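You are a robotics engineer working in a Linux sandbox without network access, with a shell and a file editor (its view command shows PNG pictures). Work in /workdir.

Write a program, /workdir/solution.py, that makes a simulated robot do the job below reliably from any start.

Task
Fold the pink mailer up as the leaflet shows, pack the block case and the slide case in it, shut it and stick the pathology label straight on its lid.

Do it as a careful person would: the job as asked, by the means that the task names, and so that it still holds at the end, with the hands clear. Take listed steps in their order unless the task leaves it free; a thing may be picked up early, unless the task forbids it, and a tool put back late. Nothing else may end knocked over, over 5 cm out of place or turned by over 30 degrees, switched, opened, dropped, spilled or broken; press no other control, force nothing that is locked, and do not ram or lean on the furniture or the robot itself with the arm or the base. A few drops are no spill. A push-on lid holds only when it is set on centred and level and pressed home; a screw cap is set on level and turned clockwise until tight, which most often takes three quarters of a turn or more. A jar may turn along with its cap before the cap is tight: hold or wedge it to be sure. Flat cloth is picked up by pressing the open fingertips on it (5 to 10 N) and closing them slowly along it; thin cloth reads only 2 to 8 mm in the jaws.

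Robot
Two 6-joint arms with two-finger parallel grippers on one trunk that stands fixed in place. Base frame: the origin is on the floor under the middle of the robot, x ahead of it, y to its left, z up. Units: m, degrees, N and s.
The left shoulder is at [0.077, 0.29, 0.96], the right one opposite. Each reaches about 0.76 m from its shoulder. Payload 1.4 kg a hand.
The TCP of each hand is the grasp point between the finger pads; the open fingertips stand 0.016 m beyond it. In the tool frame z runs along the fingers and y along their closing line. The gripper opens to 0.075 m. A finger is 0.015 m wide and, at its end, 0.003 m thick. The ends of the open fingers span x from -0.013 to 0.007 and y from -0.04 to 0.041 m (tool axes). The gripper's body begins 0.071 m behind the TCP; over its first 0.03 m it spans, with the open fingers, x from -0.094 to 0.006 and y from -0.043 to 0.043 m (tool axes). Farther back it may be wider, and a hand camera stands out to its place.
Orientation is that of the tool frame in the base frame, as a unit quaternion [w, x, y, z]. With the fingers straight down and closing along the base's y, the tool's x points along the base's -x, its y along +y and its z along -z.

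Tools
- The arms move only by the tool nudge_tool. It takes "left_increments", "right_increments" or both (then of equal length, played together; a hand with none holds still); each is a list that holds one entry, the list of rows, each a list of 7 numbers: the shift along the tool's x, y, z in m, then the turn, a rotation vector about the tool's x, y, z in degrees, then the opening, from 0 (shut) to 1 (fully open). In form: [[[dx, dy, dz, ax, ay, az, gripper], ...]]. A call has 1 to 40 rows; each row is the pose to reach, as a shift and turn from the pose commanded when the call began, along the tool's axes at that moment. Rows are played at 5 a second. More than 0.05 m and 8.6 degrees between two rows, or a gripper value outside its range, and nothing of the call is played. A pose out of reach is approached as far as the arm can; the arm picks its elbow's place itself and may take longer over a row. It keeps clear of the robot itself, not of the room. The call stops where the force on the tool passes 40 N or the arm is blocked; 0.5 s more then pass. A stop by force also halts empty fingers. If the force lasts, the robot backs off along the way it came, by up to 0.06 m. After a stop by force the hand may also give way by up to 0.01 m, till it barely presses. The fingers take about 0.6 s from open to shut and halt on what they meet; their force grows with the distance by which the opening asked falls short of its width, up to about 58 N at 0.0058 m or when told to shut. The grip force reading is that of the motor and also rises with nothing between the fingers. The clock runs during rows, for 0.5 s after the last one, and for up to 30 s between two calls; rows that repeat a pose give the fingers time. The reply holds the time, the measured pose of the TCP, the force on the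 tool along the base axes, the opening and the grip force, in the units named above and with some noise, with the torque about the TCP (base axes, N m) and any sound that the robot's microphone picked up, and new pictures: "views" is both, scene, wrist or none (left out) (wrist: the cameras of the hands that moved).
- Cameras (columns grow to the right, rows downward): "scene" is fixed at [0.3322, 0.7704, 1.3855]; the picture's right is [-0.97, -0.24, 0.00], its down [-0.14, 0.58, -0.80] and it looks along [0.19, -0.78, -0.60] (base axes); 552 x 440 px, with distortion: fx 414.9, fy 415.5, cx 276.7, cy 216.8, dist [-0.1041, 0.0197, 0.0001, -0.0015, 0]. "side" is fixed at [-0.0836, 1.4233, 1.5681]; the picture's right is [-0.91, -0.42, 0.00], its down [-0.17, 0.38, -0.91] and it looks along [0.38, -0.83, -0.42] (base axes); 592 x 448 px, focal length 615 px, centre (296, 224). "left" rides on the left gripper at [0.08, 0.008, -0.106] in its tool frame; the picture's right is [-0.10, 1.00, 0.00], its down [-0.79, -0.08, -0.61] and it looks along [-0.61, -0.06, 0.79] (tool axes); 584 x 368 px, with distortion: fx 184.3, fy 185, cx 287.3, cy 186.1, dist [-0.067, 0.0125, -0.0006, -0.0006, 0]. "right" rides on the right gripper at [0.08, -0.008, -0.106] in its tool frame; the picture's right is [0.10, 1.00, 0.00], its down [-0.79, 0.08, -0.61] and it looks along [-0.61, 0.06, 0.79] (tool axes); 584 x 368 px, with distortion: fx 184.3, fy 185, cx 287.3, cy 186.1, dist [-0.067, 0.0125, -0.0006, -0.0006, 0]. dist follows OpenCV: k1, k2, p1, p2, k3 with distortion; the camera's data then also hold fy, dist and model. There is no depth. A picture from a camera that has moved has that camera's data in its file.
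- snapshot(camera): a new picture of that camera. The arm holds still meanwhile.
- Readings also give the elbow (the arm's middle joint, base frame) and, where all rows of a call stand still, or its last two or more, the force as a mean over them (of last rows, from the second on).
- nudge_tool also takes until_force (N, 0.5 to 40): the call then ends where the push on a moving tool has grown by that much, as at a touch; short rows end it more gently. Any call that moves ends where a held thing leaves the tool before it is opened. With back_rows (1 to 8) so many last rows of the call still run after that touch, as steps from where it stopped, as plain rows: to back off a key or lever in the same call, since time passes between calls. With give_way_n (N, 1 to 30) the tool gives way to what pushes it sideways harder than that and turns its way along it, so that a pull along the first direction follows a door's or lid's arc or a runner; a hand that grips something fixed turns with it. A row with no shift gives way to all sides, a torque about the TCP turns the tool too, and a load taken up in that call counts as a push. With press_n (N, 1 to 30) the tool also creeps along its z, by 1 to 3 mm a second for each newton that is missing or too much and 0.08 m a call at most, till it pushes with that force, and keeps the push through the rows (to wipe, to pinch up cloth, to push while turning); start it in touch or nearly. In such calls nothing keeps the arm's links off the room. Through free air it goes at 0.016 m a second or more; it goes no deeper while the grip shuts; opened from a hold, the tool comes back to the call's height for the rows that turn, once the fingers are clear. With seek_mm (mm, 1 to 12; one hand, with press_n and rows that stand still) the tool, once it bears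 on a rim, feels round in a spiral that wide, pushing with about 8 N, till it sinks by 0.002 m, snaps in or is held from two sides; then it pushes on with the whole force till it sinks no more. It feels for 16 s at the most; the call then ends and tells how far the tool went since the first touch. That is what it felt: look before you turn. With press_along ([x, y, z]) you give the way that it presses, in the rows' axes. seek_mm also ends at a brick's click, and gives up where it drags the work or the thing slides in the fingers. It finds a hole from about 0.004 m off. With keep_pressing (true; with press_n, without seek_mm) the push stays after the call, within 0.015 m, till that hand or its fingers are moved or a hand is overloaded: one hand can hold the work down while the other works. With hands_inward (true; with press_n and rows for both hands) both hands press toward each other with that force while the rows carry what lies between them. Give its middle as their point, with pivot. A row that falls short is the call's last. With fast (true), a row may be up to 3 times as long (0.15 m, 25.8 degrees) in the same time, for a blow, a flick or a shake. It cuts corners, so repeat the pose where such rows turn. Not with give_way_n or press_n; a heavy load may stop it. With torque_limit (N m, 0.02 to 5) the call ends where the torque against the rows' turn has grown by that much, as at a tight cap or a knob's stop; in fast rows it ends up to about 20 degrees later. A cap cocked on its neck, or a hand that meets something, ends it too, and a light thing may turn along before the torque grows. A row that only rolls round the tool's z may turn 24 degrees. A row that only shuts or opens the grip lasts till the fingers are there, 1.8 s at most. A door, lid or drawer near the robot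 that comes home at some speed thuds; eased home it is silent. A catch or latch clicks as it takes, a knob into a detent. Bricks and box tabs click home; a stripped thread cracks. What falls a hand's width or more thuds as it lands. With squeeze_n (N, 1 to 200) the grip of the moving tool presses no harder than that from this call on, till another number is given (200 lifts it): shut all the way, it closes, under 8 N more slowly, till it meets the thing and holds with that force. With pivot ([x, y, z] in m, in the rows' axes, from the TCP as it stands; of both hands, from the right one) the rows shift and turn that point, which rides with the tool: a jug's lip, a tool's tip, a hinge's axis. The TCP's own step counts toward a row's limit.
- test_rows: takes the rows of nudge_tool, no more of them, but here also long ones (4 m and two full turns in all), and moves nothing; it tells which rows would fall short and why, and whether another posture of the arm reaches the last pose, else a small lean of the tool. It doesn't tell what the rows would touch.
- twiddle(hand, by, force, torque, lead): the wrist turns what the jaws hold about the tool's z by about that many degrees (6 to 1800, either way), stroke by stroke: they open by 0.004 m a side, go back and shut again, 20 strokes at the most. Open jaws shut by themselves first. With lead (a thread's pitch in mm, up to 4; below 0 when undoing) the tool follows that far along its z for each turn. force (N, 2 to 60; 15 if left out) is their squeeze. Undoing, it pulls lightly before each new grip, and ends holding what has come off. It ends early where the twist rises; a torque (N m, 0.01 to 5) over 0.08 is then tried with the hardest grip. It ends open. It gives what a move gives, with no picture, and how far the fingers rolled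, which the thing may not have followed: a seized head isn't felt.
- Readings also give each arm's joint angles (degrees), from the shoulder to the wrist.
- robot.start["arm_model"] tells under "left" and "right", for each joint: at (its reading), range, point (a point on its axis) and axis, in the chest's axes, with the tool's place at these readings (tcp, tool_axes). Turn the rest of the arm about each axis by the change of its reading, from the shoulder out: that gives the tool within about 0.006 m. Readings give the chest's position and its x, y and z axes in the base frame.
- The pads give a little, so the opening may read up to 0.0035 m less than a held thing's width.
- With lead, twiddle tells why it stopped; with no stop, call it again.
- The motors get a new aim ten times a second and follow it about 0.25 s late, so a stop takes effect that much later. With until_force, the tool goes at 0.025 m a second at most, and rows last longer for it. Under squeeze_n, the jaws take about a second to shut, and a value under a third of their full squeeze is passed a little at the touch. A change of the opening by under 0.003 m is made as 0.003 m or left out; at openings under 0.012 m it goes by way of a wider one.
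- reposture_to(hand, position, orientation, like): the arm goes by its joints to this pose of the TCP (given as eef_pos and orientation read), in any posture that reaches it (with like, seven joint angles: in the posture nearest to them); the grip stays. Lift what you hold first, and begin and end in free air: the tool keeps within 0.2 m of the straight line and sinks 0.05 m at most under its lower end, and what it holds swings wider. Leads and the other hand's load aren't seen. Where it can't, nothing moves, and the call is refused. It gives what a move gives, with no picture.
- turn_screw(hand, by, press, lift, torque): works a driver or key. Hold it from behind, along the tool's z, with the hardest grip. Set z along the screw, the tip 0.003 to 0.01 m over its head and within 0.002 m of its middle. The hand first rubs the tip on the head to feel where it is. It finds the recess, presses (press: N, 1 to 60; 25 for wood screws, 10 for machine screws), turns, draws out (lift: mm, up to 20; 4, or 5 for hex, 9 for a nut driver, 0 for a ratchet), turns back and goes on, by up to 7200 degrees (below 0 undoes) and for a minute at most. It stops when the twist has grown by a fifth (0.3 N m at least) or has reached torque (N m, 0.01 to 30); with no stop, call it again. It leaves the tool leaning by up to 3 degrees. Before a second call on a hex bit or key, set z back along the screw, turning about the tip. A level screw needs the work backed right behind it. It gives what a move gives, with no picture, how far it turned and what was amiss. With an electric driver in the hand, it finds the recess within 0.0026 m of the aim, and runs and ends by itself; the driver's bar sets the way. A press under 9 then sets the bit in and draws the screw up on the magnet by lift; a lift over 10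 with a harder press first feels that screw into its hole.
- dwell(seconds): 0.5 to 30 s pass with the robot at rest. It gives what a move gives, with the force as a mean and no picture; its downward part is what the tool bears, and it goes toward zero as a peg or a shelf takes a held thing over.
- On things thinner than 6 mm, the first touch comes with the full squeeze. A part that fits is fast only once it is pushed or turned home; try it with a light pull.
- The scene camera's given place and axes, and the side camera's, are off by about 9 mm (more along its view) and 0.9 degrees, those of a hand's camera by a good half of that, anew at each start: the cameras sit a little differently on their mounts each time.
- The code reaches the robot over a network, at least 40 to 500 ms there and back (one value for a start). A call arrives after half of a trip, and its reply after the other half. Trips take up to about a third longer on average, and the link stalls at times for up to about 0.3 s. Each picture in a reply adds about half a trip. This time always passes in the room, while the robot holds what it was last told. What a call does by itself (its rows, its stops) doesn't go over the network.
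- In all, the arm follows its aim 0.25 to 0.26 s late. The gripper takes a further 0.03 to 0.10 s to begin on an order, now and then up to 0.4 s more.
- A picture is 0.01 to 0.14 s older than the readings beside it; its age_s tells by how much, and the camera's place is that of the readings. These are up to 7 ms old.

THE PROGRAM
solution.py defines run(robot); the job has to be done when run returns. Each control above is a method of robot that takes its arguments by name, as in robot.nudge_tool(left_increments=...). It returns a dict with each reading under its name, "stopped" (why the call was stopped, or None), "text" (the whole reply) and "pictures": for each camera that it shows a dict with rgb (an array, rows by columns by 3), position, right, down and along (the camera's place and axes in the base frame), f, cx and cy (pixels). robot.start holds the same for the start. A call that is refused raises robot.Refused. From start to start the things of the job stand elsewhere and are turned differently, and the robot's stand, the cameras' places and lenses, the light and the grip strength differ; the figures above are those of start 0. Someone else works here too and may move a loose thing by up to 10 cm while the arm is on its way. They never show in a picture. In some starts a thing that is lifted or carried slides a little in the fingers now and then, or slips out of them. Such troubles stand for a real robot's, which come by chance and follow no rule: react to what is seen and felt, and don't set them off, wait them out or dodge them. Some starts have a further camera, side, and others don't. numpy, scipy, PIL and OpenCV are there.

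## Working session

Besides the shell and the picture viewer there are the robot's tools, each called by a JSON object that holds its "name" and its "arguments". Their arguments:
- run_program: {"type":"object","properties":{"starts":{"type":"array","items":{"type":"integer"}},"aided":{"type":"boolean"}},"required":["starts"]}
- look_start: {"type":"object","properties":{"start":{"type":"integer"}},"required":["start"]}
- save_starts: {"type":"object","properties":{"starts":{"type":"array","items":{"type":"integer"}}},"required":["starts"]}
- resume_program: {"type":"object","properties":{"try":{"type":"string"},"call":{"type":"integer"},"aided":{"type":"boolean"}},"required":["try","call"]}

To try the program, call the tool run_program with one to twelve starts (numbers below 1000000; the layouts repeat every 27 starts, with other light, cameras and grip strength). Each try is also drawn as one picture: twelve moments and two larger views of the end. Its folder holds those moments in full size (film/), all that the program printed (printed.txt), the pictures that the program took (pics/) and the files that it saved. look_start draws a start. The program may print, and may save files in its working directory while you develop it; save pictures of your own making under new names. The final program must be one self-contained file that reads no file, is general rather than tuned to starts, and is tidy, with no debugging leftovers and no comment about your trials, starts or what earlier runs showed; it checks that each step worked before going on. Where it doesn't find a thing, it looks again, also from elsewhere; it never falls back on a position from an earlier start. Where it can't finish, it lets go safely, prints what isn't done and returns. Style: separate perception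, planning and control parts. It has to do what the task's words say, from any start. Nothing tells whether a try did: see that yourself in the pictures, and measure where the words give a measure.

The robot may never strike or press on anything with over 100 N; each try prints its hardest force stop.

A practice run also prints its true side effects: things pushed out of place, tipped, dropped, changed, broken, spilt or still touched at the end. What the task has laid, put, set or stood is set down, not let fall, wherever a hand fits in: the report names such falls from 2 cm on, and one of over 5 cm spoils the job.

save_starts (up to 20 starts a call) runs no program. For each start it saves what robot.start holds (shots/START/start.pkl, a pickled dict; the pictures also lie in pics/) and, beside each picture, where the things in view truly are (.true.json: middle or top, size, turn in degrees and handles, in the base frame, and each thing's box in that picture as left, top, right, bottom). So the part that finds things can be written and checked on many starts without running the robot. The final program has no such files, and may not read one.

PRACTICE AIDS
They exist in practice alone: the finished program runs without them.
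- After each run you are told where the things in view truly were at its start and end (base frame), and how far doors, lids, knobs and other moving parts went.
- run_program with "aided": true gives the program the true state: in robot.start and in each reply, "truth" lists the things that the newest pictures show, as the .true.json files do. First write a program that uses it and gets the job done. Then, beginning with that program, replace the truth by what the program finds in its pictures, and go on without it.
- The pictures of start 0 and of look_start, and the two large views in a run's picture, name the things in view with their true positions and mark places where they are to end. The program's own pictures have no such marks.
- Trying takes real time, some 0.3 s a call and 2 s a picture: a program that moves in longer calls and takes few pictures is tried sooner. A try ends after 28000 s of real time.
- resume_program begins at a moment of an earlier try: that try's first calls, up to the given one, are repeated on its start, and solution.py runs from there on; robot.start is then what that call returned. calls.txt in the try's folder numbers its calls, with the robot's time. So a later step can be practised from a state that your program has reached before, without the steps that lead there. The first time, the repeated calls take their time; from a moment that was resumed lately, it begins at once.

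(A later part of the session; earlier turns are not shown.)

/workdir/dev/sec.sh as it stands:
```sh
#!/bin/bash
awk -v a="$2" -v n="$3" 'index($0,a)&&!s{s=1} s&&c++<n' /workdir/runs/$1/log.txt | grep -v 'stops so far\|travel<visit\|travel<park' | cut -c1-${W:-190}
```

```bash
cd /workdir; dev/sec.sh 084_start90 '== bending the front' 90 | cut -c1-220
```

```text
== bending the front wall up | call 66 152s
   choose 11 fit_beside<hold_down<hold_floor 72 [] [ 44. 212.  20.  50.  14.  11.  58.  99.  61. 159. 187.]
   67 hold_down<hold_floor R[60 16 -7] e[8.3 -6.2 -10.0] F[2 -2 26] w0.0 g44
   68 travel<catch L[-104 -89 9] e[-0.9 -5.3 0.1] F[0 -1 7] w70.2
   69 catch<start_front L[-101 -74 11] e[1.7 4.2 1.4] F[-2 -7 3] w70.5
   70 catch<start_front L[-105 -65 25] e[-2.5 13.0 8.8] F[-3 -5 -3] w70.5 R[60 18 -7] e[7.8 -3.9 -9.9] F[0 -1 25] w0.0 g43
   71 follow<catch L[-107 -59 32] e[-4.4 17.0 7.4] F[-3 -5 -3] w70.5
   72 follow<catch L[-108 -55 36] e[-5.1 18.8 3.6] F[-4 -5 -4] w70.5 R[59 20 -6] e[6.9 -2.4 -9.4] F[0 -0 24] w0.0 g44
   73 follow<catch L[-103 -46 50] e[0.0 17.4 -0.6] F[-2 -2 -3] w70.5
   74 follow<catch L[-97 -32 63] e[6.0 15.2 -1.0] F[-1 -4 1] w70.2
   75 rise<start_front L[-103 -78 71] e[-0.5 5.8 1.1] F[-1 -1 -1] w70.2
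 SEE#14 0.74 1s [516.5 220.0 -93.3] moved[-1.9 9.0 0.0]-6.1 F=8 RFE=-4 LFE=18
   true M(525 208 1|-96 t0) F=6 LFE=49 | err [-11.0 -9.7 -2.7]2.7 !! LFE=-31 RFE=-4
== bending the front wall up | call 77 179s
   choose 12 fit_beside<hold_down<hold_floor 72 [] [ 52. 208.  20.  25.  14.  12.  58. 110.  61. 162. 189.]
   78 hold_down<hold_floor R[58 18 -5] e[6.1 -0.3 -7.9] F[2 -3 24] w0.0 g44
   79 travel<catch L[-104 -88 9] e[-0.6 -4.1 0.3] F[-0 -1 9] w70.2
   80 catch<start_front L[-99 -70 11] e[3.9 7.9 1.7] F[-3 -7 4] w70.5
   81 catch<start_front L[-104 -60 25] e[-0.6 17.2 8.6] F[-3 -4 -2] w70.5 R[58 20 -4] e[5.7 1.5 -7.1] F[1 -0 24] w0.0 g44
   82 follow<catch L[-105 -53 35] e[-2.2 23.6 10.9] F[-3 -5 -3] w70.5 R[55 23 -1] e[3.2 4.3 -4.3] F[-1 0 22] w0.0 g44
   83 follow<catch L[-104 -49 41] e[-1.4 24.6 8.6] F[-2 -3 -2] w70.5 R[54 24 -1] e[2.0 5.4 -3.9] F[-0 1 22] w0.0 g44
   84 follow<catch L[-101 -46 50] e[1.9 17.4 -0.3] F[-2 -4 -2] w70.5
   85 follow<catch L[-99 -36 58] e[4.5 10.8 -5.7] F[-1 -4 0] w70.2
   86 rise<start_front L[-103 -83 71] e[-0.3 1.1 0.7] F[-1 -0 -1] w70.2
 SEE#15 0.77 1s [528.1 221.6 -99.1] moved[-2.3 11.5 0.0]-5.8 F=5 RFE=-3 LFE=19
   true M(535 209 1|-101 t0) F=5 LFE=51 | err [-11.1 -9.2 -2.7]1.9 !! LFE=-31 RFE=-3
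== sliding the blank into place | call 88 204s
   89 let_up<slide R[58 16 17] e[5.0 2.9 -11.5] F[-0 0 -1] w0.0 g44
   choose 20 stroke<slide 1 [1, 20, array([-184.,    0.,    3.]), array([184.,   0.,   3.])] [122. 257.  20.  50.  58.  40.  83. 444. 442. 450. 436.]
   90 travel<slide L[-186 -6 27] e[-1.8 -5.8 -0.9] F[2 -2 2] w0.0 g42
   91 travel<slide R[184 2 24] e[0.4 1.9 -3.6] F[-3 3 0] w0.0 g44
 SEE#16 0.80 0s [526.1 222.9 -99.7] moved[-0.9 -2.2 0.0]-0.6 F=6 LFE=17
   true M(534 209 2|-101 t0) F=5? LFE=51 | err [-12.1 -10.4 -2.7]1.3 !! LFE=-34
   94 slide L[-183 -2 4] e[-0.4 -1.7 1.1] F[0 -0 5] w0.0 g42 R[186 2 4] e[1.0 -2.6 0.7] F[2 -0 6] w0.0 g44
   95 slide L[-164 -47 5] e[-3.7 4.1 2.1] F[-1 4 6] w0.0 g43 R[204 12 4] e[1.5 0.4 0.6] F[-3 1 5] w0.0 g44
   96 slide L[-163 -47 48] e[0.5 -0.5 -2.1] F[0 -1 -1] w0.0 g43 R[205 12 47] e[0.9 -0.0 -1.4] F[0 -1 -1] w0.0 g44
 SEE#17 0.83 0s [510.9 210.8 -93.6] moved[-5.8 7.9 0.0]-3.6 F=6 LFE=18
   true M(519 198 2|-95 t0) F=5 LFE=50 | err [-12.0 -9.2 -2.7]1.4 !! LFE=-32
== bending the front wall up | call 98 222s
   choose 11 fit_beside<hold_down<hold_floor 72 [] [ 82. 200.  20.  25.  14.  11.  58. 116.  54. 164. 194.]
   99 travel<approach R[49 20 22] e[-0.9 -3.7 0.6] F[3 -4 0] w0.0 g44
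 SEE#18 0.81 0s [511.8 210.9 -93.2] moved[-0.2 0.9 0.0]0.4 F=5 LFE=19
   true M(519 198 2|-95 t0) F=5 LFE=50 | err [-12.2 -8.3 -2.7]1.8 !! LFE=-31
   102 hold_down<hold_floor R[57 17 -3] e[6.7 -6.7 -5.9] F[2 -2 25] w0.0 g44
   103 travel<catch L[-104 -85 10] e[-0.5 -1.3 0.7] F[-0 -0 7] w70.2
   104 catch<start_front L[-100 -70 12] e[3.1 7.2 1.9] F[-3 -7 4] w70.5
   105 catch<start_front L[-103 -60 26] e[-0.4 17.4 10.3] F[-2 -4 -1] w70.5 R[56 19 -6] e[6.5 -5.5 -8.6] F[4 -4 24] w0.0 g44
   106 follow<catch L[-105 -52 36] e[-1.6 24.3 11.7] F[-3 -3 -4] w70.5 R[55 20 -5] e[5.4 -4.4 -7.5] F[2 -3 24] w0.0 g44
   107 follow<catch L[-104 -50 40] e[-1.1 23.5 7.3] F[-2 -4 -2] w70.5
   108 follow<catch L[-100 -37 58] e[3.0 26.3 7.2] F[-2 -2 0] w70.5
   109 follow<catch L[-96 -29 61] e[6.6 18.0 -2.9] F[-1 -4 1] w70.2
   110 rise<start_front L[-102 -79 73] e[1.4 4.5 2.6] F[0 0 -1] w70.2
 SEE#19 0.73 1s [519.2 211.6 -97.9] moved[-1.4 8.2 0.0]-4.3 F=7 RFE=-4 LFE=19
   true M(528 199 1|-100 t0) F=4 LFE=54 | err [-10.9 -10.8 -2.7]2.1 !! LFE=-35 RFE=-4
== sliding the blank into place | call 112 255s
   113 let_up<slide R[52 18 17] e[2.4 -2.0 -10.9] F[-0 -0 -0] w0.0 g44
   choose 20 stroke<slide 1 [1, 20, array([-184.,    0.,    3.]), array([184.,   0.,   3.])] [145. 244.  20.  50.  58.  40.  83. 433. 432. 439. 425.]
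   114 travel<slide L[-186 -3 24] e[-2.1 -3.5 -3.6] F[1 -3 0] w0.0 g42
   115 travel<slide R[187 1 23] e[2.9 1.0 -4.5] F[-1 2 -1] w0.0 g44
 SEE#20 0.80 0s [520.0 212.8 -98.7] moved[-1.3 0.6 0.0]-0.8 F=6 LFE=18
   true M(528 199 2|-100 t0) F=4? LFE=54 | err [-12.2 -10.3 -2.7]1.3 !! LFE=-36
   118 slide L[-183 -5 4] e[-0.4 -1.7 0.5] F[-0 -3 7] w0.0 g42 R[186 -0 3] e[1.0 -2.1 0.2] F[2 -1 6] w0.0 g44
   119 slide L[-173 -41 5] e[-1.1 2.6 2.1] F[-2 4 4] w0.0 g43 R[198 14 3] e[5.4 2.4 0.1] F[0 -4 5] w0.0 g44
   120 slide L[-173 -40 48] e[-0.1 1.2 -2.1] F[-1 1 -1] w0.0 g43 R[198 17 47] e[0.3 2.5 -1.4] F[0 -2 -1] w0.0 g44
 SEE#21 0.82 0s [511.2 205.9 -93.1] moved[-0.9 8.2 0.0]-3.1 F=6 LFE=20
   true M(518 193 2|-95 t0) F=4 LFE=54 | err [-12.3 -7.9 -2.7]1.9 !! LFE=-34
== bending the front wall up | call 122 273s
   choose 11 fit_beside<hold_down<hold_floor 72 [] [ 87. 201.  20.  25.  14.  11.  58. 113.  52. 161. 193.]
   123 travel<approach R[51 23 22] e[1.1 -0.7 0.8] F[3 -3 1] w0.0 g44
 SEE#22 0.81 0s [511.8 206.0 -92.7] moved[-0.1 0.6 0.0]0.4 F=4 LFE=21
   true M(518 193 2|-95 t0) F=4 LFE=54 | err [-12.4 -7.3 -2.7]2.3 !! LFE=-33
   126 hold_down<hold_floor R[59 16 -8] e[9.4 -7.5 -11.3] F[3 -2 25] w0.0 g44
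   127 travel<catch L[-105 -84 10] e[-2.3 -0.6 0.7] F[-0 -0 6] w69.9
   128 catch<start_front L[-102 -71 11] e[0.6 6.4 1.5] F[-2 -7 4] w70.2
   129 catch<start_front L[-105 -61 27] e[-1.8 17.0 11.3] F[-3 -4 -1] w70.2
   130 follow<catch L[-106 -53 36] e[-2.6 23.5 11.3] F[-2 -3 -3] w70.2 R[58 19 -8] e[7.9 -5.3 -11.2] F[2 -1 25] w0.0 g44
   131 follow<catch L[-105 -50 41] e[-2.2 23.9 8.2] F[-2 -3 -2] w70.2
   132 follow<catch L[-99 -33 59] e[4.0 30.4 8.5] F[-1 -2 -2] w69.9
   133 follow<catch L[-94 -19 65] e[8.5 28.5 1.0] F[-1 -3 -0] w69.9
   134 rise<start_front L[-107 -82 70] e[-3.5 1.6 -0.4] F[-0 1 0] w69.9
 SEE#23 0.75 1s [521.0 207.1 -97.4] moved[-1.7 9.8 0.0]-4.3 F=5 LFE=22
   true M(526 195 1|-100 t0) F=4 LFE=55 | err [-11.0 -7.0 -2.7]2.6 !! LFE=-33
== sliding the blank into place | call 136 306s
   137 let_up<slide R[50 13 21] e[-0.2 -4.9 -6.5] F[-1 -0 -0] w0.0 g43
   choose 20 stroke<slide 1 [1, 20, array([-184.,    0.,    3.]), array([184.,   0.,   3.])] [147. 244.  20.  50.  58.  40.  83. 429. 427. 435. 421.]
   138 travel<slide L[-187 -4 23] e[-2.9 -4.2 -4.7] F[1 -3 -0] w0.0 g44
```

```bash
cd /workdir; dev/sec.sh 084_start94 '== peeling' 70 | cut -c1-220
```

```text
== peeling the label off | call 484 1041s
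   485 travel<hover R[322 151 124] e[0.9 -2.8 -4.1] F[1 -2 1] w30.5
 THING#59 label 0.66 NONE
 THING#60 label 0.20 NONE
 THING#61 label 0.43 NONE
 THING#62 label 0.43 NONE
 THING#63 label 0.16 NONE
 THING#64 label 0.16 NONE
 THING#65 label 0.47 [634.3 -276.6 824.3]-91.8 err[-5.0 -9.0 1.3]1.2
   499 travel<hover R[331 153 123] e[0.4 -2.7 -3.7] F[0 1 0] w30.5
 THING#66 label 0.24 NONE
 THING#67 label 0.26 NONE
 THING#68 label 0.26 NONE
 THING#69 label 0.26 NONE
 THING#70 label 0.09 NONE
 THING#71 label 0.15 NONE
 THING#72 label 0.15 NONE
 FAILURE the label was not found spot<hover<take_label
 SEE#73 0.55 0s [419.5 58.4 -92.7] moved[3.7 -3.1 0.0]-0.6 F=91 B=90 Lid=93 Tk=128 RFE=90 RBE=90 RO=90 RT=85 RI=95 RW=99 LFE=90 LBE=90 LO=89 LT=84 LI=95 LW=96
   true M(432 60 1|-93 t0) F=89 B=90? Lid=92 Tk=87 RFE=90 RBE=90? RO=90? RT=77 RI=103? RW=98? LFE=90 LBE=90 LO=90 LT=79 LI=100 LW=98 | err [2.3 -12.4 -0.4]0.3 !! Tk=41 LT=5 LI=-5 RT=8
== peeling the label off | call 518 1101s
   519 travel<hover R[325 159 123] e[-0.4 -2.7 -4.4] F[0 1 1] w30.5
 THING#74 label 0.24 NONE
 THING#75 label 0.23 NONE
 THING#76 label 0.28 NONE
 THING#77 label 0.28 NONE
 THING#78 label 0.10 NONE
 THING#79 label 0.10 NONE
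 THING#80 label 0.43 NONE
 FAILURE the label was not found spot<hover<take_label
 SEE#81 0.55 0s [419.5 58.4 -92.7] moved[-0.0 0.0 0.0]-0.0 F=91 B=91 Lid=93 Tk=128 RFE=90 RBE=90 RO=90 RT=85 RI=95 RW=99 LFE=90 LBE=90 LO=89 LT=84 LI=95 LW=96
   true M(432 60 1|-93 t0) F=89 B=90? Lid=92 Tk=87 RFE=90 RBE=90? RO=90? RT=77 RI=103? RW=98? LFE=90 LBE=90 LO=90 LT=79 LI=100 LW=98 | err [2.2 -12.4 -0.4]0.3 !! Tk=41 LT=5 LI=-5 RT=8
== peeling the label off | call 538 1136s
   539 travel<hover R[325 158 124] e[-0.6 -3.6 -3.6] F[0 0 1] w30.5
 THING#82 label 0.23 NONE
 THING#83 label 0.28 NONE
 THING#84 label 0.27 NONE
 THING#85 label 0.27 NONE
 THING#86 label 0.12 NONE
```

```bash
cd /workdir; cat src/g_job.py
```

```text
# ----------------------------------------------------------------------------------------------
# The job
# ----------------------------------------------------------------------------------------------

# How often a step of some kind may be tried, where that is not six times.
MOST_TRIES = {'sliding': 14, 'bending': 10, 'folding': 8, 'making': 4, 'packing': 9}


class Job(Skills):
    def __init__(self, robot):
        super().__init__(robot)
        self.done = set()
        self.tries = Counter()

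    def is_placed(self, shift, swing):
        place, target = place_of(self.mailer), working_place(self.table, self.mailer)
        room, best = working_room(self.table, self.mailer, [place, target])
        return np.linalg.norm((place - target)[:2]) < shift and abs(wrap(place[2] - SQUARE)) < swing and room >= min(0, best - 6)

    def slide(self, force=4.0):
        """Drag the blank toward its working place under the shut fingers of both hands."""
        for hand, arm in self.arms.items():
            if arm.force.any():
                self.let_up(hand)
        start = self.mailer.place
        stop = next_stop(self.table, self.mailer, working_place(self.table, self.mailer))
        end, rows = self.planner.stroke(self.table, self.mailer, stop)
        self.make_way('left', rows[0]['left'])
        for hand, tool in rows[0].items():
            self.travel(hand, shifted(tool, 25 * Z), 0.0)
        if not self.glance() or max(apart(start, self.mailer.place)) > 12:
            return self.look('left')
        self.arms.move(**{hand: [Way(tool, step=7), Way(force=-force * Z, rows=2)] for hand, tool in rows[0].items()})
        for hand in HANDS:
            self.eyes.note_touch(hand)
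        self.arms.move(**{hand: [Way(after[hand], force=force * (0.6 * unit((after[hand] - before[hand])[:3, 3]) - Z), rows=1)
                                 for before, after in zip(rows, rows[1:])] for hand in HANDS})
        self.arms.move(**{hand: [Way(arm.tool, force=-force * Z, rows=1), Way(force=NO_FORCE, rows=2),
                                 Way(shifted(arm.tool, 45 * Z))] for hand, arm in self.arms.items()})
        self.mailer = Mailer(end, self.mailer.angles)
        if not self.glance():
            self.look('left')

    def start_ear(self, hand, wall):
        """Bend a flat ear up from the table, far enough for a finger to get behind it later."""
        sign, name, (flip, angle) = SIDES[hand], f'{hand} {wall} ear', (1, 56) if wall == 'back' else (-1, 44)
        rotations = [aim(back, -sign * tilt) for back, tilt in LIFT_LEANS]
        if wall == 'back' and self.tries[f'bending the {name} up'] % 2 == 0:
            rotations.insert(0, turn(Z, -15 * sign) @ aim(0, -26 * sign))
        swings = [Swing(self.mailer, name, (128.3 * sign, 76 * flip), rotation, LIFT_GAP, (-25 * sign, 40 * flip)) for rotation in rotations]
        swing = self.hold_floor(OTHER[hand], 28, {swing: swing.catching(6, angle) for swing in swings})
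        self.rise(hand, self.catch(hand, swing, 6, angle), 22)
        self.look(hand, {name: 18})

    def start_front(self, hand='left'):
        """Get a finger under the front wall where its bent ear leaves a gap, and bend the wall up."""
        sign = SIDES[hand]
        swing = Swing(self.mailer, 'front', (103 * sign, -111.5), aim(15, 0, 90 * sign), 70.0, (60 * sign, 22))
        self.hold_floor(OTHER[hand], 28, {swing: swing.catching(6, 62, f'{hand} front ear')})
        self.rise(hand, self.catch(hand, swing, 5.5, 62), 30)
        self.look(hand, {'front': 25})

    def push_front(self, angle, seconds, hand='left'):
        sign = SIDES[hand]
        swings = [Swing(self.mailer, 'front', (60 * sign, -114.5), aim(back, -10 * sign, 90 * sign)) for back in (15, 5)]
        self.push_over(hand, swings, partial(self.hold_floor, OTHER[hand], 28), 15, angle, seconds)

    def front_ear_scene(self, hand, wall, angle, lean, spin, gap=0.0, slant=0):
        sign, name = SIDES[hand], f'{hand} front ear'
        mailer = self.mailer.folded({'front': wall, name: angle})
        way = self.pinch_way(mailer, name, ((109 + slant / 3) * sign, slant / 5 - 99),
                             aim(lean, 0, sign * (spin - 90)) @ turn(Y, -slant))
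        return Scene(way._replace(gap=gap), mailer, (name, 'front'))

    def straighten_ear(self, hand):
        """Pinch a bent front ear and bend it back, or it would jam on the side wall's blank."""
        wall, ear = self.mailer.angles['front'], self.mailer.angles[f'{hand} front ear']
        scene = partial(self.front_ear_scene, hand)
        lean, flip = self.hold_floor(OTHER[hand], 28, {
            (lean, flip): [scene(wall, ear, lean, ear + flip, 36), scene(88, -26, 2, flip - 26)]
            for lean, flip in product(np.clip(90 - wall, 0, (30, 22)), (180, 0))})
        around = scene(wall, ear, lean, ear + flip, 36).way
        self.travel(hand, backed_off(around.tool, 35), around.gap, then=[
            around, scene(90 - lean, ear, lean, ear + flip, 10).way._replace(rows=4), Way(gap=0.0, rows=1), Way(rows=1)])
        self.check_pinch(hand)
        bent = scene(88, -26, 2, flip - 26).way
        self.arms.move(**{hand: [scene(88, ear / 2, 2, ear / 2 + flip).way._replace(force=self.turned(3 * Y)),
                                 bent._replace(force=self.turned(2 * Y))]})
        self.rise(hand, [Way(shifted(bent.tool, self.turned(-15 * Y)), 45.0, NO_FORCE, rows=3)], 40)
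        self.look(hand, {'front': max(wall, 48), f'{hand} front ear': -3})

    def set_front_ear(self, hand):
        """Pinch an ear of the standing front wall and turn it in, far enough for it to stay square."""
        start, wall = self.mailer.angles[f'{hand} front ear'], np.clip(self.mailer.angles['front'], 78, 90)

        def scene(slant, angle, spin=None, gap=0.0):
            leaning = np.interp(gap, (0, 17), (86 - slant / 3, wall))
            return self.front_ear_scene(hand, leaning, angle, 4 + slant / 3, spin or angle, gap, slant)

        slant, spin = self.hold_floor(OTHER[hand], 16, {
            (slant, spin): [scene(slant, 162), scene(slant, start, spin, 36), scene(slant, 90), scene(slant, 130)]
            for slant, spin in product((0, 10, 20), np.maximum(start, (30, 45)))}, enough=7 - self.planner.caution)
        inward = self.turned(SIDES[hand] * (start - spin) / 45 * X)
        around = Way(shifted(scene(slant, start, spin, 40).way.tool, self.turned(6 * sin(spin - start) * Y)), 40.0, step=8)
        self.travel(hand, backed_off(around.tool, 35), around.gap, then=[
            around, *(scene(slant, start + share * (spin - start), spin, 17 * (1 - share)).way._replace(force=share * inward, rows=2)
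                      for share in (0, 0.5, 1)), Way(rows=1)])
        self.check_pinch(hand)
        self.arms.move(**{hand: [scene(slant, angle).way for angle in np.linspace(spin, 162, 10)[1:]]})
        self.arms.wait(5)
        ways = [scene(slant, angle).way for angle in np.linspace(162, 92, 6)[1:]]
        self.rise(hand, [*ways, Way(gap=22.0, rows=1), Way(rows=1)], 35)
        self.look(hand, {f'{hand} front ear': 94})

    def set_back_ear(self, hand):
        """Fold an ear of the lying back wall over, far enough for it to stay square."""
        sign = SIDES[hand]
        swings = [Swing(self.mailer, f'{hand} back ear', (128.3 * sign, 80), aim(back, -sign * inward, sign * spin))
                  for back, inward, spin in ((15, 15, 0), (15, 25, 0), (30, 25, 45), (35, 30, 90))]
        self.push_over(hand, swings, partial(self.hold_floor, OTHER[hand], 20), 13, 166, 3)

    def square_front(self, hand):
        """Push the front wall upright: while it leans out, its ears stand too high for a side wall to lock over them."""
        sign = SIDES[hand]
        swings = [(Swing(self.mailer, 'front', (50 * sign, -114.5), aim(back, -inward * sign, spin * sign)),)
                  for spin, inward, back in product((90, 45), (10, 25), (15, 5))]
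        swing, = self.planner.choose(swings, lambda swing: self.planner.trial(
            hand, [swing.scene(swing.rolling(angle, 14, load=0.5), angle) for angle in (93, 58)]), enough=10)
        outside = Way(swing.rolling(58, 14).tool, 0.0, NO_FORCE, 10)
        self.travel(hand, backed_off(outside.tool, 35), 0.0, then=[outside, swing.rolling(93, 14, load=0.5), Way(rows=2)])
        self.rise(hand, [outside])

    def raise_back(self, hand='left'):
        """Pinch a back ear and turn the back wall up by it, as far as the wrist allows.

        Returns whether the wall stands; the hand then keeps hold of it."""
        sign, name = SIDES[hand], f'{hand} back ear'
        start, ear = self.mailer.angles['back'], self.mailer.angles[name]

        def scene(wall, lean, gap=0.0):
            swung = np.interp(wall, (start, start + 30), (ear, 76)) if start > 15 else ear
            mailer = self.mailer.folded({'back': wall, name: swung})
            rotation = turn(X, wall) @ aim(lean - start, sign * (swung - 90))
            force = -np.interp(wall, (0, 50, 85), (3, 7, 11)) * Z
            way = self.pinch_way(mailer, name, (113 * sign, 91), rotation, NO_FORCE if gap else force)
            return Scene(way._replace(gap=gap), mailer, (name,))

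        if not self.arms[OTHER[hand]].force.any() or start < 15:
            works = {None: [scene(86, start - 30)]}
            if self.mailer.angles[f'{OTHER[hand]} outer'] > 14:
                self.hold_wall(OTHER[hand], works)
            else:
                self.hold_down(OTHER[hand], [(-102 * sign, 10)], 24, works, (15, 25))
                self.square_front(hand)
        lean, end = self.planner.choose(
            [(lean, min(86, start + 64 - lean)) for lean in (-14, -8, -3, 2, 8, 14, 20)],
            lambda lean, end: (room + min(room, 5) * (end >= 86) for room in
                               self.planner.trial(hand, (scene(start, lean, 34), scene(end, lean)))), enough=11 + 5 * (start > 15))
        around, arm, away = scene(start, lean, 34).way, self.arms[hand], self.turned((0, -30, 40))
        if apart(arm.goal, around.tool)[0] < 25:
            self.arms.move(**{hand: [around]})
        else:
            self.travel(hand, shifted(around.tool, away), around.gap, then=[around])
        self.arms.settle(hand)
        self.arms.move(**{hand: [Way(gap=0.0, rows=1), Way(rows=1)]})
        if arm.width > THINNEST and apart(arm.tool, arm.goal)[0] < 10:
            with suppress(Failure):
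                self.arms.move(**{hand: [scene(wall, lean).way for wall in np.linspace(start, end, 9)]})
        if not arm.force.any() or arm.width < THINNEST:
            self.let_go(hand, around.gap, away)
            self.look(hand, {'back': start, name: ear})
            return False
        if end < 86:
            self.arms.wait(3)
            self.arms.move(**{hand: [*(scene(wall, lean).way for wall in np.linspace(end, rest_angle(end), 4)),
                                     Way(force=NO_FORCE, rows=1), Way(gap=around.gap, rows=1), Way(rows=1)]})
        self.mailer = scene(end if end >= 86 else rest_angle(end), lean).mailer
        return end >= 86

    def start_side(self, hand):
        """Bend a side wall up from the table while the other hand holds the box."""
        sign, holder = SIDES[hand], apply(inverse(self.mailer.place) @ self.arms[OTHER[hand]].goal, TIP)
        swings = [(Swing(self.mailer, f'{hand} outer', (215 * sign, -10), aim(back, -sign * tilt), LIFT_GAP, holder[:2]),)
                  for back, tilt in LIFT_LEANS]
        swing, = self.planner.choose(swings, lambda swing: self.planner.trial(hand, swing.catching(5, 54, f'{hand} inner')))
        self.rise(hand, self.catch(hand, swing, 4.5, 54))
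        self.look(hand, {swing.name: 18, f'{hand} top': 3})

    def roll_over(self, hand):
        """Raise a side wall and roll its inner half down over the ears, between the two fingers.

        Returns whether it went all the way."""
        sign, arm = SIDES[hand], self.arms[hand]
        outer, top, inner = (f'{hand} {part}' for part in ('outer', 'top', 'inner'))
        start, bent = min(self.mailer.angles[outer], 90), min(self.mailer.angles[top] + self.mailer.angles[inner], 140)

        def scene(wall, over, lean, load=1.0):
            mailer = self.mailer.folded({outer: wall, top: over / 2, inner: over / 2})
            frames, early, straddling = mailer.frames(), wall + over < 75, over > 64
            tilt = np.interp(over, (45, 65, 85, 105, 125), (15, 25, 20, 10, 0))
            gap = np.interp(over, (65, 85, 105, 125, 145, 162, 178), (64, 60, 53, 43, 31, 20, 10))
            gap = gap if straddling else np.interp(wall + over, (45, 125), (10, 62))
            rotation = aim(lean * np.interp(wall, (30, 80), (0.3, 1)), -sign * (tilt + 0.8 * (90 - wall) * straddling))
            point = apply(frames[inner], (sign * (215 if early else 198), -6, -1.25))
            tool = reaching(self.turned(rotation), point, np.array([7, sign * (gap / 2 + 1.25), -1 if early else 16]))
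            push = frames[outer][:3, 2] * (wall - start) / 50 if straddling and wall < 90 else frames[inner][:3, 2]
            force = load * crease_moment(top) / (48 if straddling or wall >= 90 else 115) * push
            return Scene(Way(tool, gap, force, 8), mailer, (outer, top, inner, f'{hand} front ear', f'{hand} back ear'))

        path = [(start, bent)] + [(wall, max(bent, over)) for wall, over in ((32, 16), (45, 22), (62, 28), (78, 36), (90, 45))
                                  if wall > min(start + 5, 89)]
        rolling = [(90, over) for over in (65, 85, 105, 125, 145, 162, 178) if over > bent]

        def behind(lean, back):
            way, mailer, touched = scene(start, bent, lean)
            tool = backed_off(shifted(way.tool, self.turned((sign * (6 if 64 < bent < 140 else 13), 0, 0))), back)
            return Scene(Way(tool, way.gap, NO_FORCE, 10), mailer, touched)

        lean, = self.planner.choose([(30,), (26,), (36,), (20,), (42,)], lambda lean: self.planner.trial(
            hand, [*(scene(*point, lean) for point in (path + rolling)[::-1]), behind(lean, 35)]), enough=8)
        self.travel(hand, *behind(lean, 35).way[:2], then=[behind(lean, 0).way, scene(start, bent, lean, 0.3).way])
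        for part in (path[1:], rolling[:-4], rolling[-4:-2], rolling[-2:]):
            self.arms.move(**{hand: [Way(), *(scene(*point, lean).way for point in part)]})
            if arm.tool[2, 3] - arm.goal[2, 3] > 20:
                return False
        return True

    def lock_side(self, hand, clicks):
        """Squeeze a rolled wall lightly near its foot and slide the pads down it, until its tab clicks into the slot."""
        arm, floor = self.arms[hand], self.mailer.place[2, 3]
        top = shifted(arm.tool, (floor + 24 - apply(arm.tool, TIP)[2]) * Z)
        down, squeeze = unit(top[:3, 2] - Z), 12
        for _ in range(4):
            if self.arms.clicks > clicks or arm.width < 4:
                break
            self.arms.move(**{hand: [Way(arm.tool, force=NO_FORCE, rows=2), Way(gap=16.0, rows=1), Way(top, step=8)]})
< truncated lines 237-437 >
... rest_angle(end) + 4
        ways = [scene(angle, slant, end, rest).way for angle in np.linspace(end, rest, 4)[1:]]
        self.arms.move(hold=0, **{hand: [*ways, Way(gap=24.0, rows=1), Way(rows=1), Way(backed_off(ways[-1].tool, 45))]})
        self.look(hand, {'tuck': rest})

    def set_wing(self, hand):
        """Fold a wing of the lid so far that it stays leaning inward, where it will bear the tuck flap."""
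        sign = SIDES[hand]
        if self.arms[hand].force.any():
            self.let_go(hand, 26, 45 * Z)
        swings = [Swing(self.mailer, f'{hand} wing', (126.5 * sign, 178), turn(Z, sign * heading) @ aim(pitch, 0, spin * sign), sway=8)
                  for heading, pitch, spin in product((50, 40), (60, 50, 70), (90, 0))]
        self.push_over(hand, swings, partial(self.hold_wall, OTHER[hand]), 20, 170, 4, load=0.7, beyond=7)

    def lid_scene(self, rotation, lid, tuck, distance, gap, force):
        """One fingertip on the tuck flap, so far from its crease, or else the other one on the lid."""
        mailer = self.mailer.folded({'lid': lid, 'tuck': tuck})
        point = mailer.point('tuck' if distance > 0 else 'lid', 0, 214 + distance, 0)
        tool = reaching(self.turned(rotation), point, np.array([7, -np.sign(distance * rotation[1, 1]) * gap / 2, 19]))
        return Scene(Way(tool, gap, self.turned(force), 7), mailer, ('tuck', 'lid', 'front'))

    def tuck_in(self, hand, rotation, fork=42.0):
        """Fold the tuck flap against the wings with the front fingertip, push the open jaws over the
        wedge that flap and lid then make, and lead the flap in behind the front wall."""
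        arm, start, rest = self.arms[hand], self.mailer.angles['lid'], self.mailer.angles['tuck']

        def folding(tuck, distance, load):
            load = min(load, np.interp(tuck - rest, (4, 12, 22, 33), (1, 2.5, 4, 4.7)))
            lid = max(start, 0) + np.interp(load, (1, 2.5, 4, 4.7), (4, 8, 11, 13.5)) if load else start
            force = turn(X, lid + min(tuck / 2 - 45, 6)) @ (0, 0, -load)
            distance -= 4 * (rest > 65 and tuck < 100)
            return self.lid_scene(rotation, lid, tuck, distance, np.interp(tuck, (85, 105), (66, 48)), force).way

        def leading(lid):
            pitch = max(lid - 40, 0)
            depth = fork * cos(lid - pitch) / sin(115) - 2.5
            return self.lid_scene(turn(X, pitch) @ rotation, lid, 115, depth, fork, turn(X, lid) @ (0, -2, -7)).way

        if start > 38:
            raise Failure('the lid is too far down for the tuck flap to pass the front wall')
        first, wedged = folding(rest, 43, 0), max(start, 0) + 16
        seen = self.approach(hand, shifted(first.tool, self.turned((0, 8, 22))), first.gap)
        behind = (seen.point('tuck', 0, 260) - self.mailer.point('tuck', 0, 260)) @ self.turned(Y)
        self.mailer = Mailer(shifted(self.mailer.place, self.turned(np.clip(behind, -8, 8) * Y)), self.mailer.angles)
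        path = [folding(rest, 43, 0)] + [folding(max(rest + 4, tuck), distance, load) for tuck, distance, load in (
            (52, 45, 1), (60, 47, 2.5), (70, 48, 4), (81, 48, 4.2), (92, 47, 4.2), (104, 45, 4.7), (115, 44, 4.7))]
        for ways, lid, tuck in ((path[:6], wedged - 6, 90), ([*path[6:], leading(wedged), leading(wedged + 6)], wedged + 6, 115)):
            self.follow(hand, ways)
            self.look(OTHER[hand], {'lid': lid, 'tuck': tuck})
            if self.mailer.angles['tuck'] < tuck - 20:
                raise Failure('the tuck flap has slipped from the finger')
        lagging = (leading(68) for _ in range(3) if arm.lag[2] > 5)
        self.follow(hand, chain(map(leading, np.linspace(wedged + 13, 68, 6)), lagging), Z)
        self.mailer = Mailer(shifted(self.mailer.place, arm.lag * (1, 1, 0)), self.mailer.angles)

    def shut_lid(self, hand):
        """Tuck the flap in and press the lid home with the rear fingertip."""
        sign, arm, start = SIDES[hand], self.arms[hand], self.mailer.angles['lid']

        def pressing(rotation, lid, pitch, gap, force):
            return self.lid_scene(turn(X, pitch) @ rotation, lid, 95, -38, gap, -force * Z)

        self.withdraw()
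        rotation, = self.planner.choose([(aim(0, -sign * inward, 90 * sign),) for inward in (25, 35, 15, 45)], lambda rotation: (
            self.planner.trial(hand, [self.lid_scene(rotation, start, 25, 60, 66, NO_FORCE), pressing(rotation, 68, 28, 42, 7)])))
        presses = [(75, 5, 66, 4), (83, 8, 68, 5), (90, 10, 68, 8), (90, 10, 68, 15)]
        if start > 59 and self.mailer.angles['tuck'] > 80:
            first = pressing(rotation, start, 5, 66, 0).way
            self.travel(hand, shifted(first.tool, 25 * Z), first.gap, then=[first])
        else:
            self.tuck_in(hand, rotation)
            presses = [(69, 16, 43, 4), (71, 4, 50, 4), *presses]
        for point in presses:
            self.arms.move(**{hand: [pressing(rotation, *point).way]})
            if apply(arm.tool, TIP)[2] < self.mailer.place[2, 3] + RIM - 18:
                raise Failure('the finger has slipped off the lid')
            if arm.lag[2] > 14:
                raise Failure('the lid does not go down')
        self.arms.wait(8)
        if apply(arm.tool, TIP)[2] < self.mailer.place[2, 3] + RIM - 3.5:
            self.done.add('lid pressed')
        self.let_up(hand)
        self.rise(hand, [], 40)
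        self.look(hand, {'lid': 91, 'tuck': 89})

    def take_label(self, hand='right'):
        """Pinch the label's overhanging end and peel it off the feeder."""
        hold = reaching(aim(60, 0, 90), (0, 13 - SIZES['label'][1] / 2, 0))
        label = self.hover('label', lambda place: place @ shifted(backed_off(hold, 45), 20 * Z), 30.0)
        self.planner.obstacles.pop('label', None)
        around = label @ shifted(hold, (0, -2, -4))
        self.arms.move(**{hand: [Way(backed_off(around, 35), step=10), Way(around, step=8)]})
        self.arms.settle(hand)
        self.arms.move(**{hand: [Way(label @ hold, rows=2)]})
        self.arms.jaws(hand, 0.0, 3)
        self.arms.move(**{hand: [Way(label @ shifted(hold, (0, -back, up)), step=6)
                                 for back, up in ((2, 12), (12, 30), (35, 55), (50, 80))]})
        if fit_thing(self.eyes.take(hand), 'label', label).support < CLEARLY + 0.1:
            self.done.add('label taken')

    def on_lid(self, rotation, y, z=0, with_point=TIP):
        """The pose that brings a point of the tool over the middle line of the label's place."""
        return self.mailer.place @ reaching(rotation, np.r_[PLACES['label'], RIM] + (0, y, z), with_point)

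    def presser(self, hand, beside):
        """A way to hold the fingers that press on the label."""
        def trial(rotation):
            yield self.planner.room(Stance(self.arms[hand], self.on_lid(rotation, 12), 0.0, -6 * Z), self.mailer, beside, ('lid',))

        return self.planner.choose([(aim(back, inward, -spin),) for back, inward, spin in
                                    product((0, -12, 12), (35, 45, 25), (0, 45, 90))], trial)[0]

    def lay_label(self, hand='right'):
        """Set the label's far end on the lid, roll the rest down, and let go while the other hand presses it."""
        other, pitch, free, half = OTHER[hand], 55, 74, SIZES['label'][1] / 2
        droop = 90 - pitch + 6

        def held(slope, gap=0.0):
            reach, rotation = free * np.interp(slope, (0, droop), (0.985, 1)), aim(pitch, 0, 90)
            return self.on_lid(rotation, half - reach * cos(slope), reach * sin(slope), TIP - np.sign(rotation[2, 1]) * gap / 2 * Y)

        self.park(other)
        self.travel(hand, shifted(held(droop), 55 * Z), 0.0)
        if not self.glance():
            self.look(other)
        self.travel(hand, shifted(held(droop), 55 * Z), 0.0, then=[Way(shifted(held(droop), 22 * Z), step=8)])
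        self.arms.settle(hand)
        hanging = shifted(self.on_lid(turn(X, -droop), half, 0, half * Y), self.arms[hand].tool[:3, 3] - held(droop)[:3, 3])
        seen = self.find_label(other, hanging, 8)
        wanted, found = (flat_pose(*apply(place, half * Y)[:2], yaw_of(place), 0) for place in (hanging, seen))
        correction = wanted @ inverse(found)
        rotation = self.presser(other, Stance(self.arms[hand], held(3)))
        self.arms.move(**{hand: [Way(shifted(correction @ held(droop), 10 * Z), step=6)]})
        self.arms.settle(hand)
        self.done.add('label laid')
        self.arms.move(**{hand: [Way(correction @ held(slope), step=4) for slope in (droop, droop - 8, 25, 18, 12, 7, 3)]})
        self.travel(other, self.on_lid(rotation, 22, 25), 0.0, then=[Way(self.on_lid(rotation, 22), step=7), Way(force=-6 * Z, rows=2)])
        self.arms.move(**{hand: [Way(correction @ held(3, 12), 12.0, rows=3)] + [
            Way(shifted(correction @ held(3, 12), self.turned(shift)), step=step)
            for shift, step in (((0, -20, 0), 4), ((0, -40, 20), 6), ((90, -40, 40), 20))]})
        self.let_up(other)

    def press_label(self, hand='left'):
        """Dab the label down from end to end, and see how it lies."""
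        self.park(OTHER[hand])
        rotation = self.presser(hand, None)
        self.approach(hand, self.on_lid(rotation, 34, 30), 0.0)
        for y in (34, 17, 0, -17, -34):
            self.arms.move(**{hand: [Way(self.on_lid(rotation, y, 16)), Way(self.on_lid(rotation, y), step=6), Way(force=-6 * Z, rows=2),
                                     Way(rows=2), Way(force=NO_FORCE, rows=1), Way(self.on_lid(rotation, y, 22))]})
        self.look(hand)
        wanted = self.on_lid(np.eye(3), 0, 0, np.zeros(3))
        offset, slant = apart(self.find_label(hand, wanted, 1), wanted)
        self.done.add('label pressed')
        if offset > 15 or slant > 7:
            print(f'The label lies {offset:.0f} mm and {slant:.0f} degrees off its place.')

    def find_label(self, hand, place, tilt):
        """The label's pose near an expected one."""
        tools = [viewpoint(facing(hand, *view), place[:3, 3], distance) for distance, view in product((240, 290), LABEL_VIEWS)]
        for _ in self.visit(hand, tools, ousting=False):
            seen = fit_thing(self.eyes.take(hand), 'label', place, tilt)
            if seen.support > CLEARLY:
                return seen.place
        raise Failure('the label is not where it should be')

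    def steps(self):
        """The steps that are still needed, in order: what each does, how, and the creases that it moves."""
        angles, done = self.mailer.angles, self.done
        if 'right side' not in done:
            if angles['back'] < 10 and not self.is_placed(*((16, 5) if angles['left front ear'] < 9 > angles['front'] else (24, 7))):
                yield 'sliding the blank into place', self.slide, []
            if len(self.eyes.series) < 2:
                yield 'studying the blank', self.study, []
            for name in SIZES:
                if name not in self.things:
                    yield f'finding the {name}', partial(self.spot, name), []
            if angles['front'] < 70:
                if angles['front'] < 16:
                    if angles['left front ear'] < 9:
                        yield 'bending a front ear up', partial(self.start_ear, 'left', 'front'), ['left front ear']
                    yield 'bending the front wall up', self.start_front, ['front']
                for hand in HANDS:
                    if angles[f'{hand} front ear'] > 6:
                        if angles['front'] < 36:
                            yield 'raising the front wall', partial(self.push_front, 92, 1), ['front']
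                        yield f'straightening the {hand} front ear', partial(self.straighten_ear, hand), ['front', f'{hand} front ear']
                yield 'folding the front wall', partial(self.push_front, 150, 6), ['front']
            for hand in HANDS:
                front, back = f'{hand} front ear', f'{hand} back ear'
                if angles[front] < 78:
                    yield f'folding the {front}', partial(self.set_front_ear, hand), [front]
                if angles[back] < 10:
                    yield f'bending the {back} up', partial(self.start_ear, hand, 'back'), [back]
                if angles[back] < 72:
                    yield f'folding the {back}', partial(self.set_back_ear, hand), [back]
            yield 'making the back and right walls', self.close_right, ['back', 'right outer', 'right top', 'right inner']
        if 'left side' not in done:
            yield 'making the left wall', self.close_left, ['left outer', 'left top', 'left inner']
        if angles['lid'] < 12 and not self.is_placed(*((35, 10) if angles['tuck'] < 30 else (55, 16))):
            yield 'sliding the box into place', self.shift_box, []
        for name in CASES:
            if name not in done:
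                yield f'packing the {name}', partial(self.pack, name), []
        if angles['lid'] < 84:
            if angles['tuck'] < 30:
                yield 'folding the tuck flap', self.start_tuck, ['tuck']
            for hand in SIDES:
                wing = f'{hand} wing'
                if angles[wing] < (95 if angles['tuck'] < 62 and self.tries[f'folding the {wing}'] < 2 else 84):
                    yield f'folding the {wing}', partial(self.set_wing, hand), [wing]
        if angles['lid'] < 84 or 'lid pressed' not in done:
            yield 'shutting the lid', partial(self.shut_lid, HANDS[self.tries['shutting the lid'] % 2]), ['lid', 'tuck']
        for result, name, action in (('label taken', 'peeling the label off', self.take_label),
                                     ('label laid', 'laying the label on the lid', self.lay_label),
                                     ('label pressed', 'pressing the label down', self.press_label)):
            if result not in done:
                yield name, action, []

    def attempt(self, action, creases):
        """Do a step; if it goes wrong, let go and see how things stand."""
        try:
            for hand, arm in self.arms.items():
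                if arm.adrift and not arm.force.any():
                    self.park(hand)
            action()
            self.planner.caution = 0
        except Failure:
            self.planner.caution += 7
            self.withdraw()
            self.look('left', {name: self.mailer.angles[name] for name in creases})

    def work(self):
        self.survey()
        while step := next(self.steps(), None):
            name, action, creases = step
            self.tries[name] += 1
            if self.tries[name] > MOST_TRIES.get(name.split()[0], 6):
                raise Failure(f'{name} did not work')
            self.attempt(action, creases)


def run(robot):
    job = Job(robot)
    try:
        job.work()
    except (Failure, robot.Refused) as failure:
        left = [name for name, _, _ in job.steps()] if job.table else ['everything']
        print(f'Stopped: {failure}. Not done: {", ".join(left)}.')
    job.withdraw()
```

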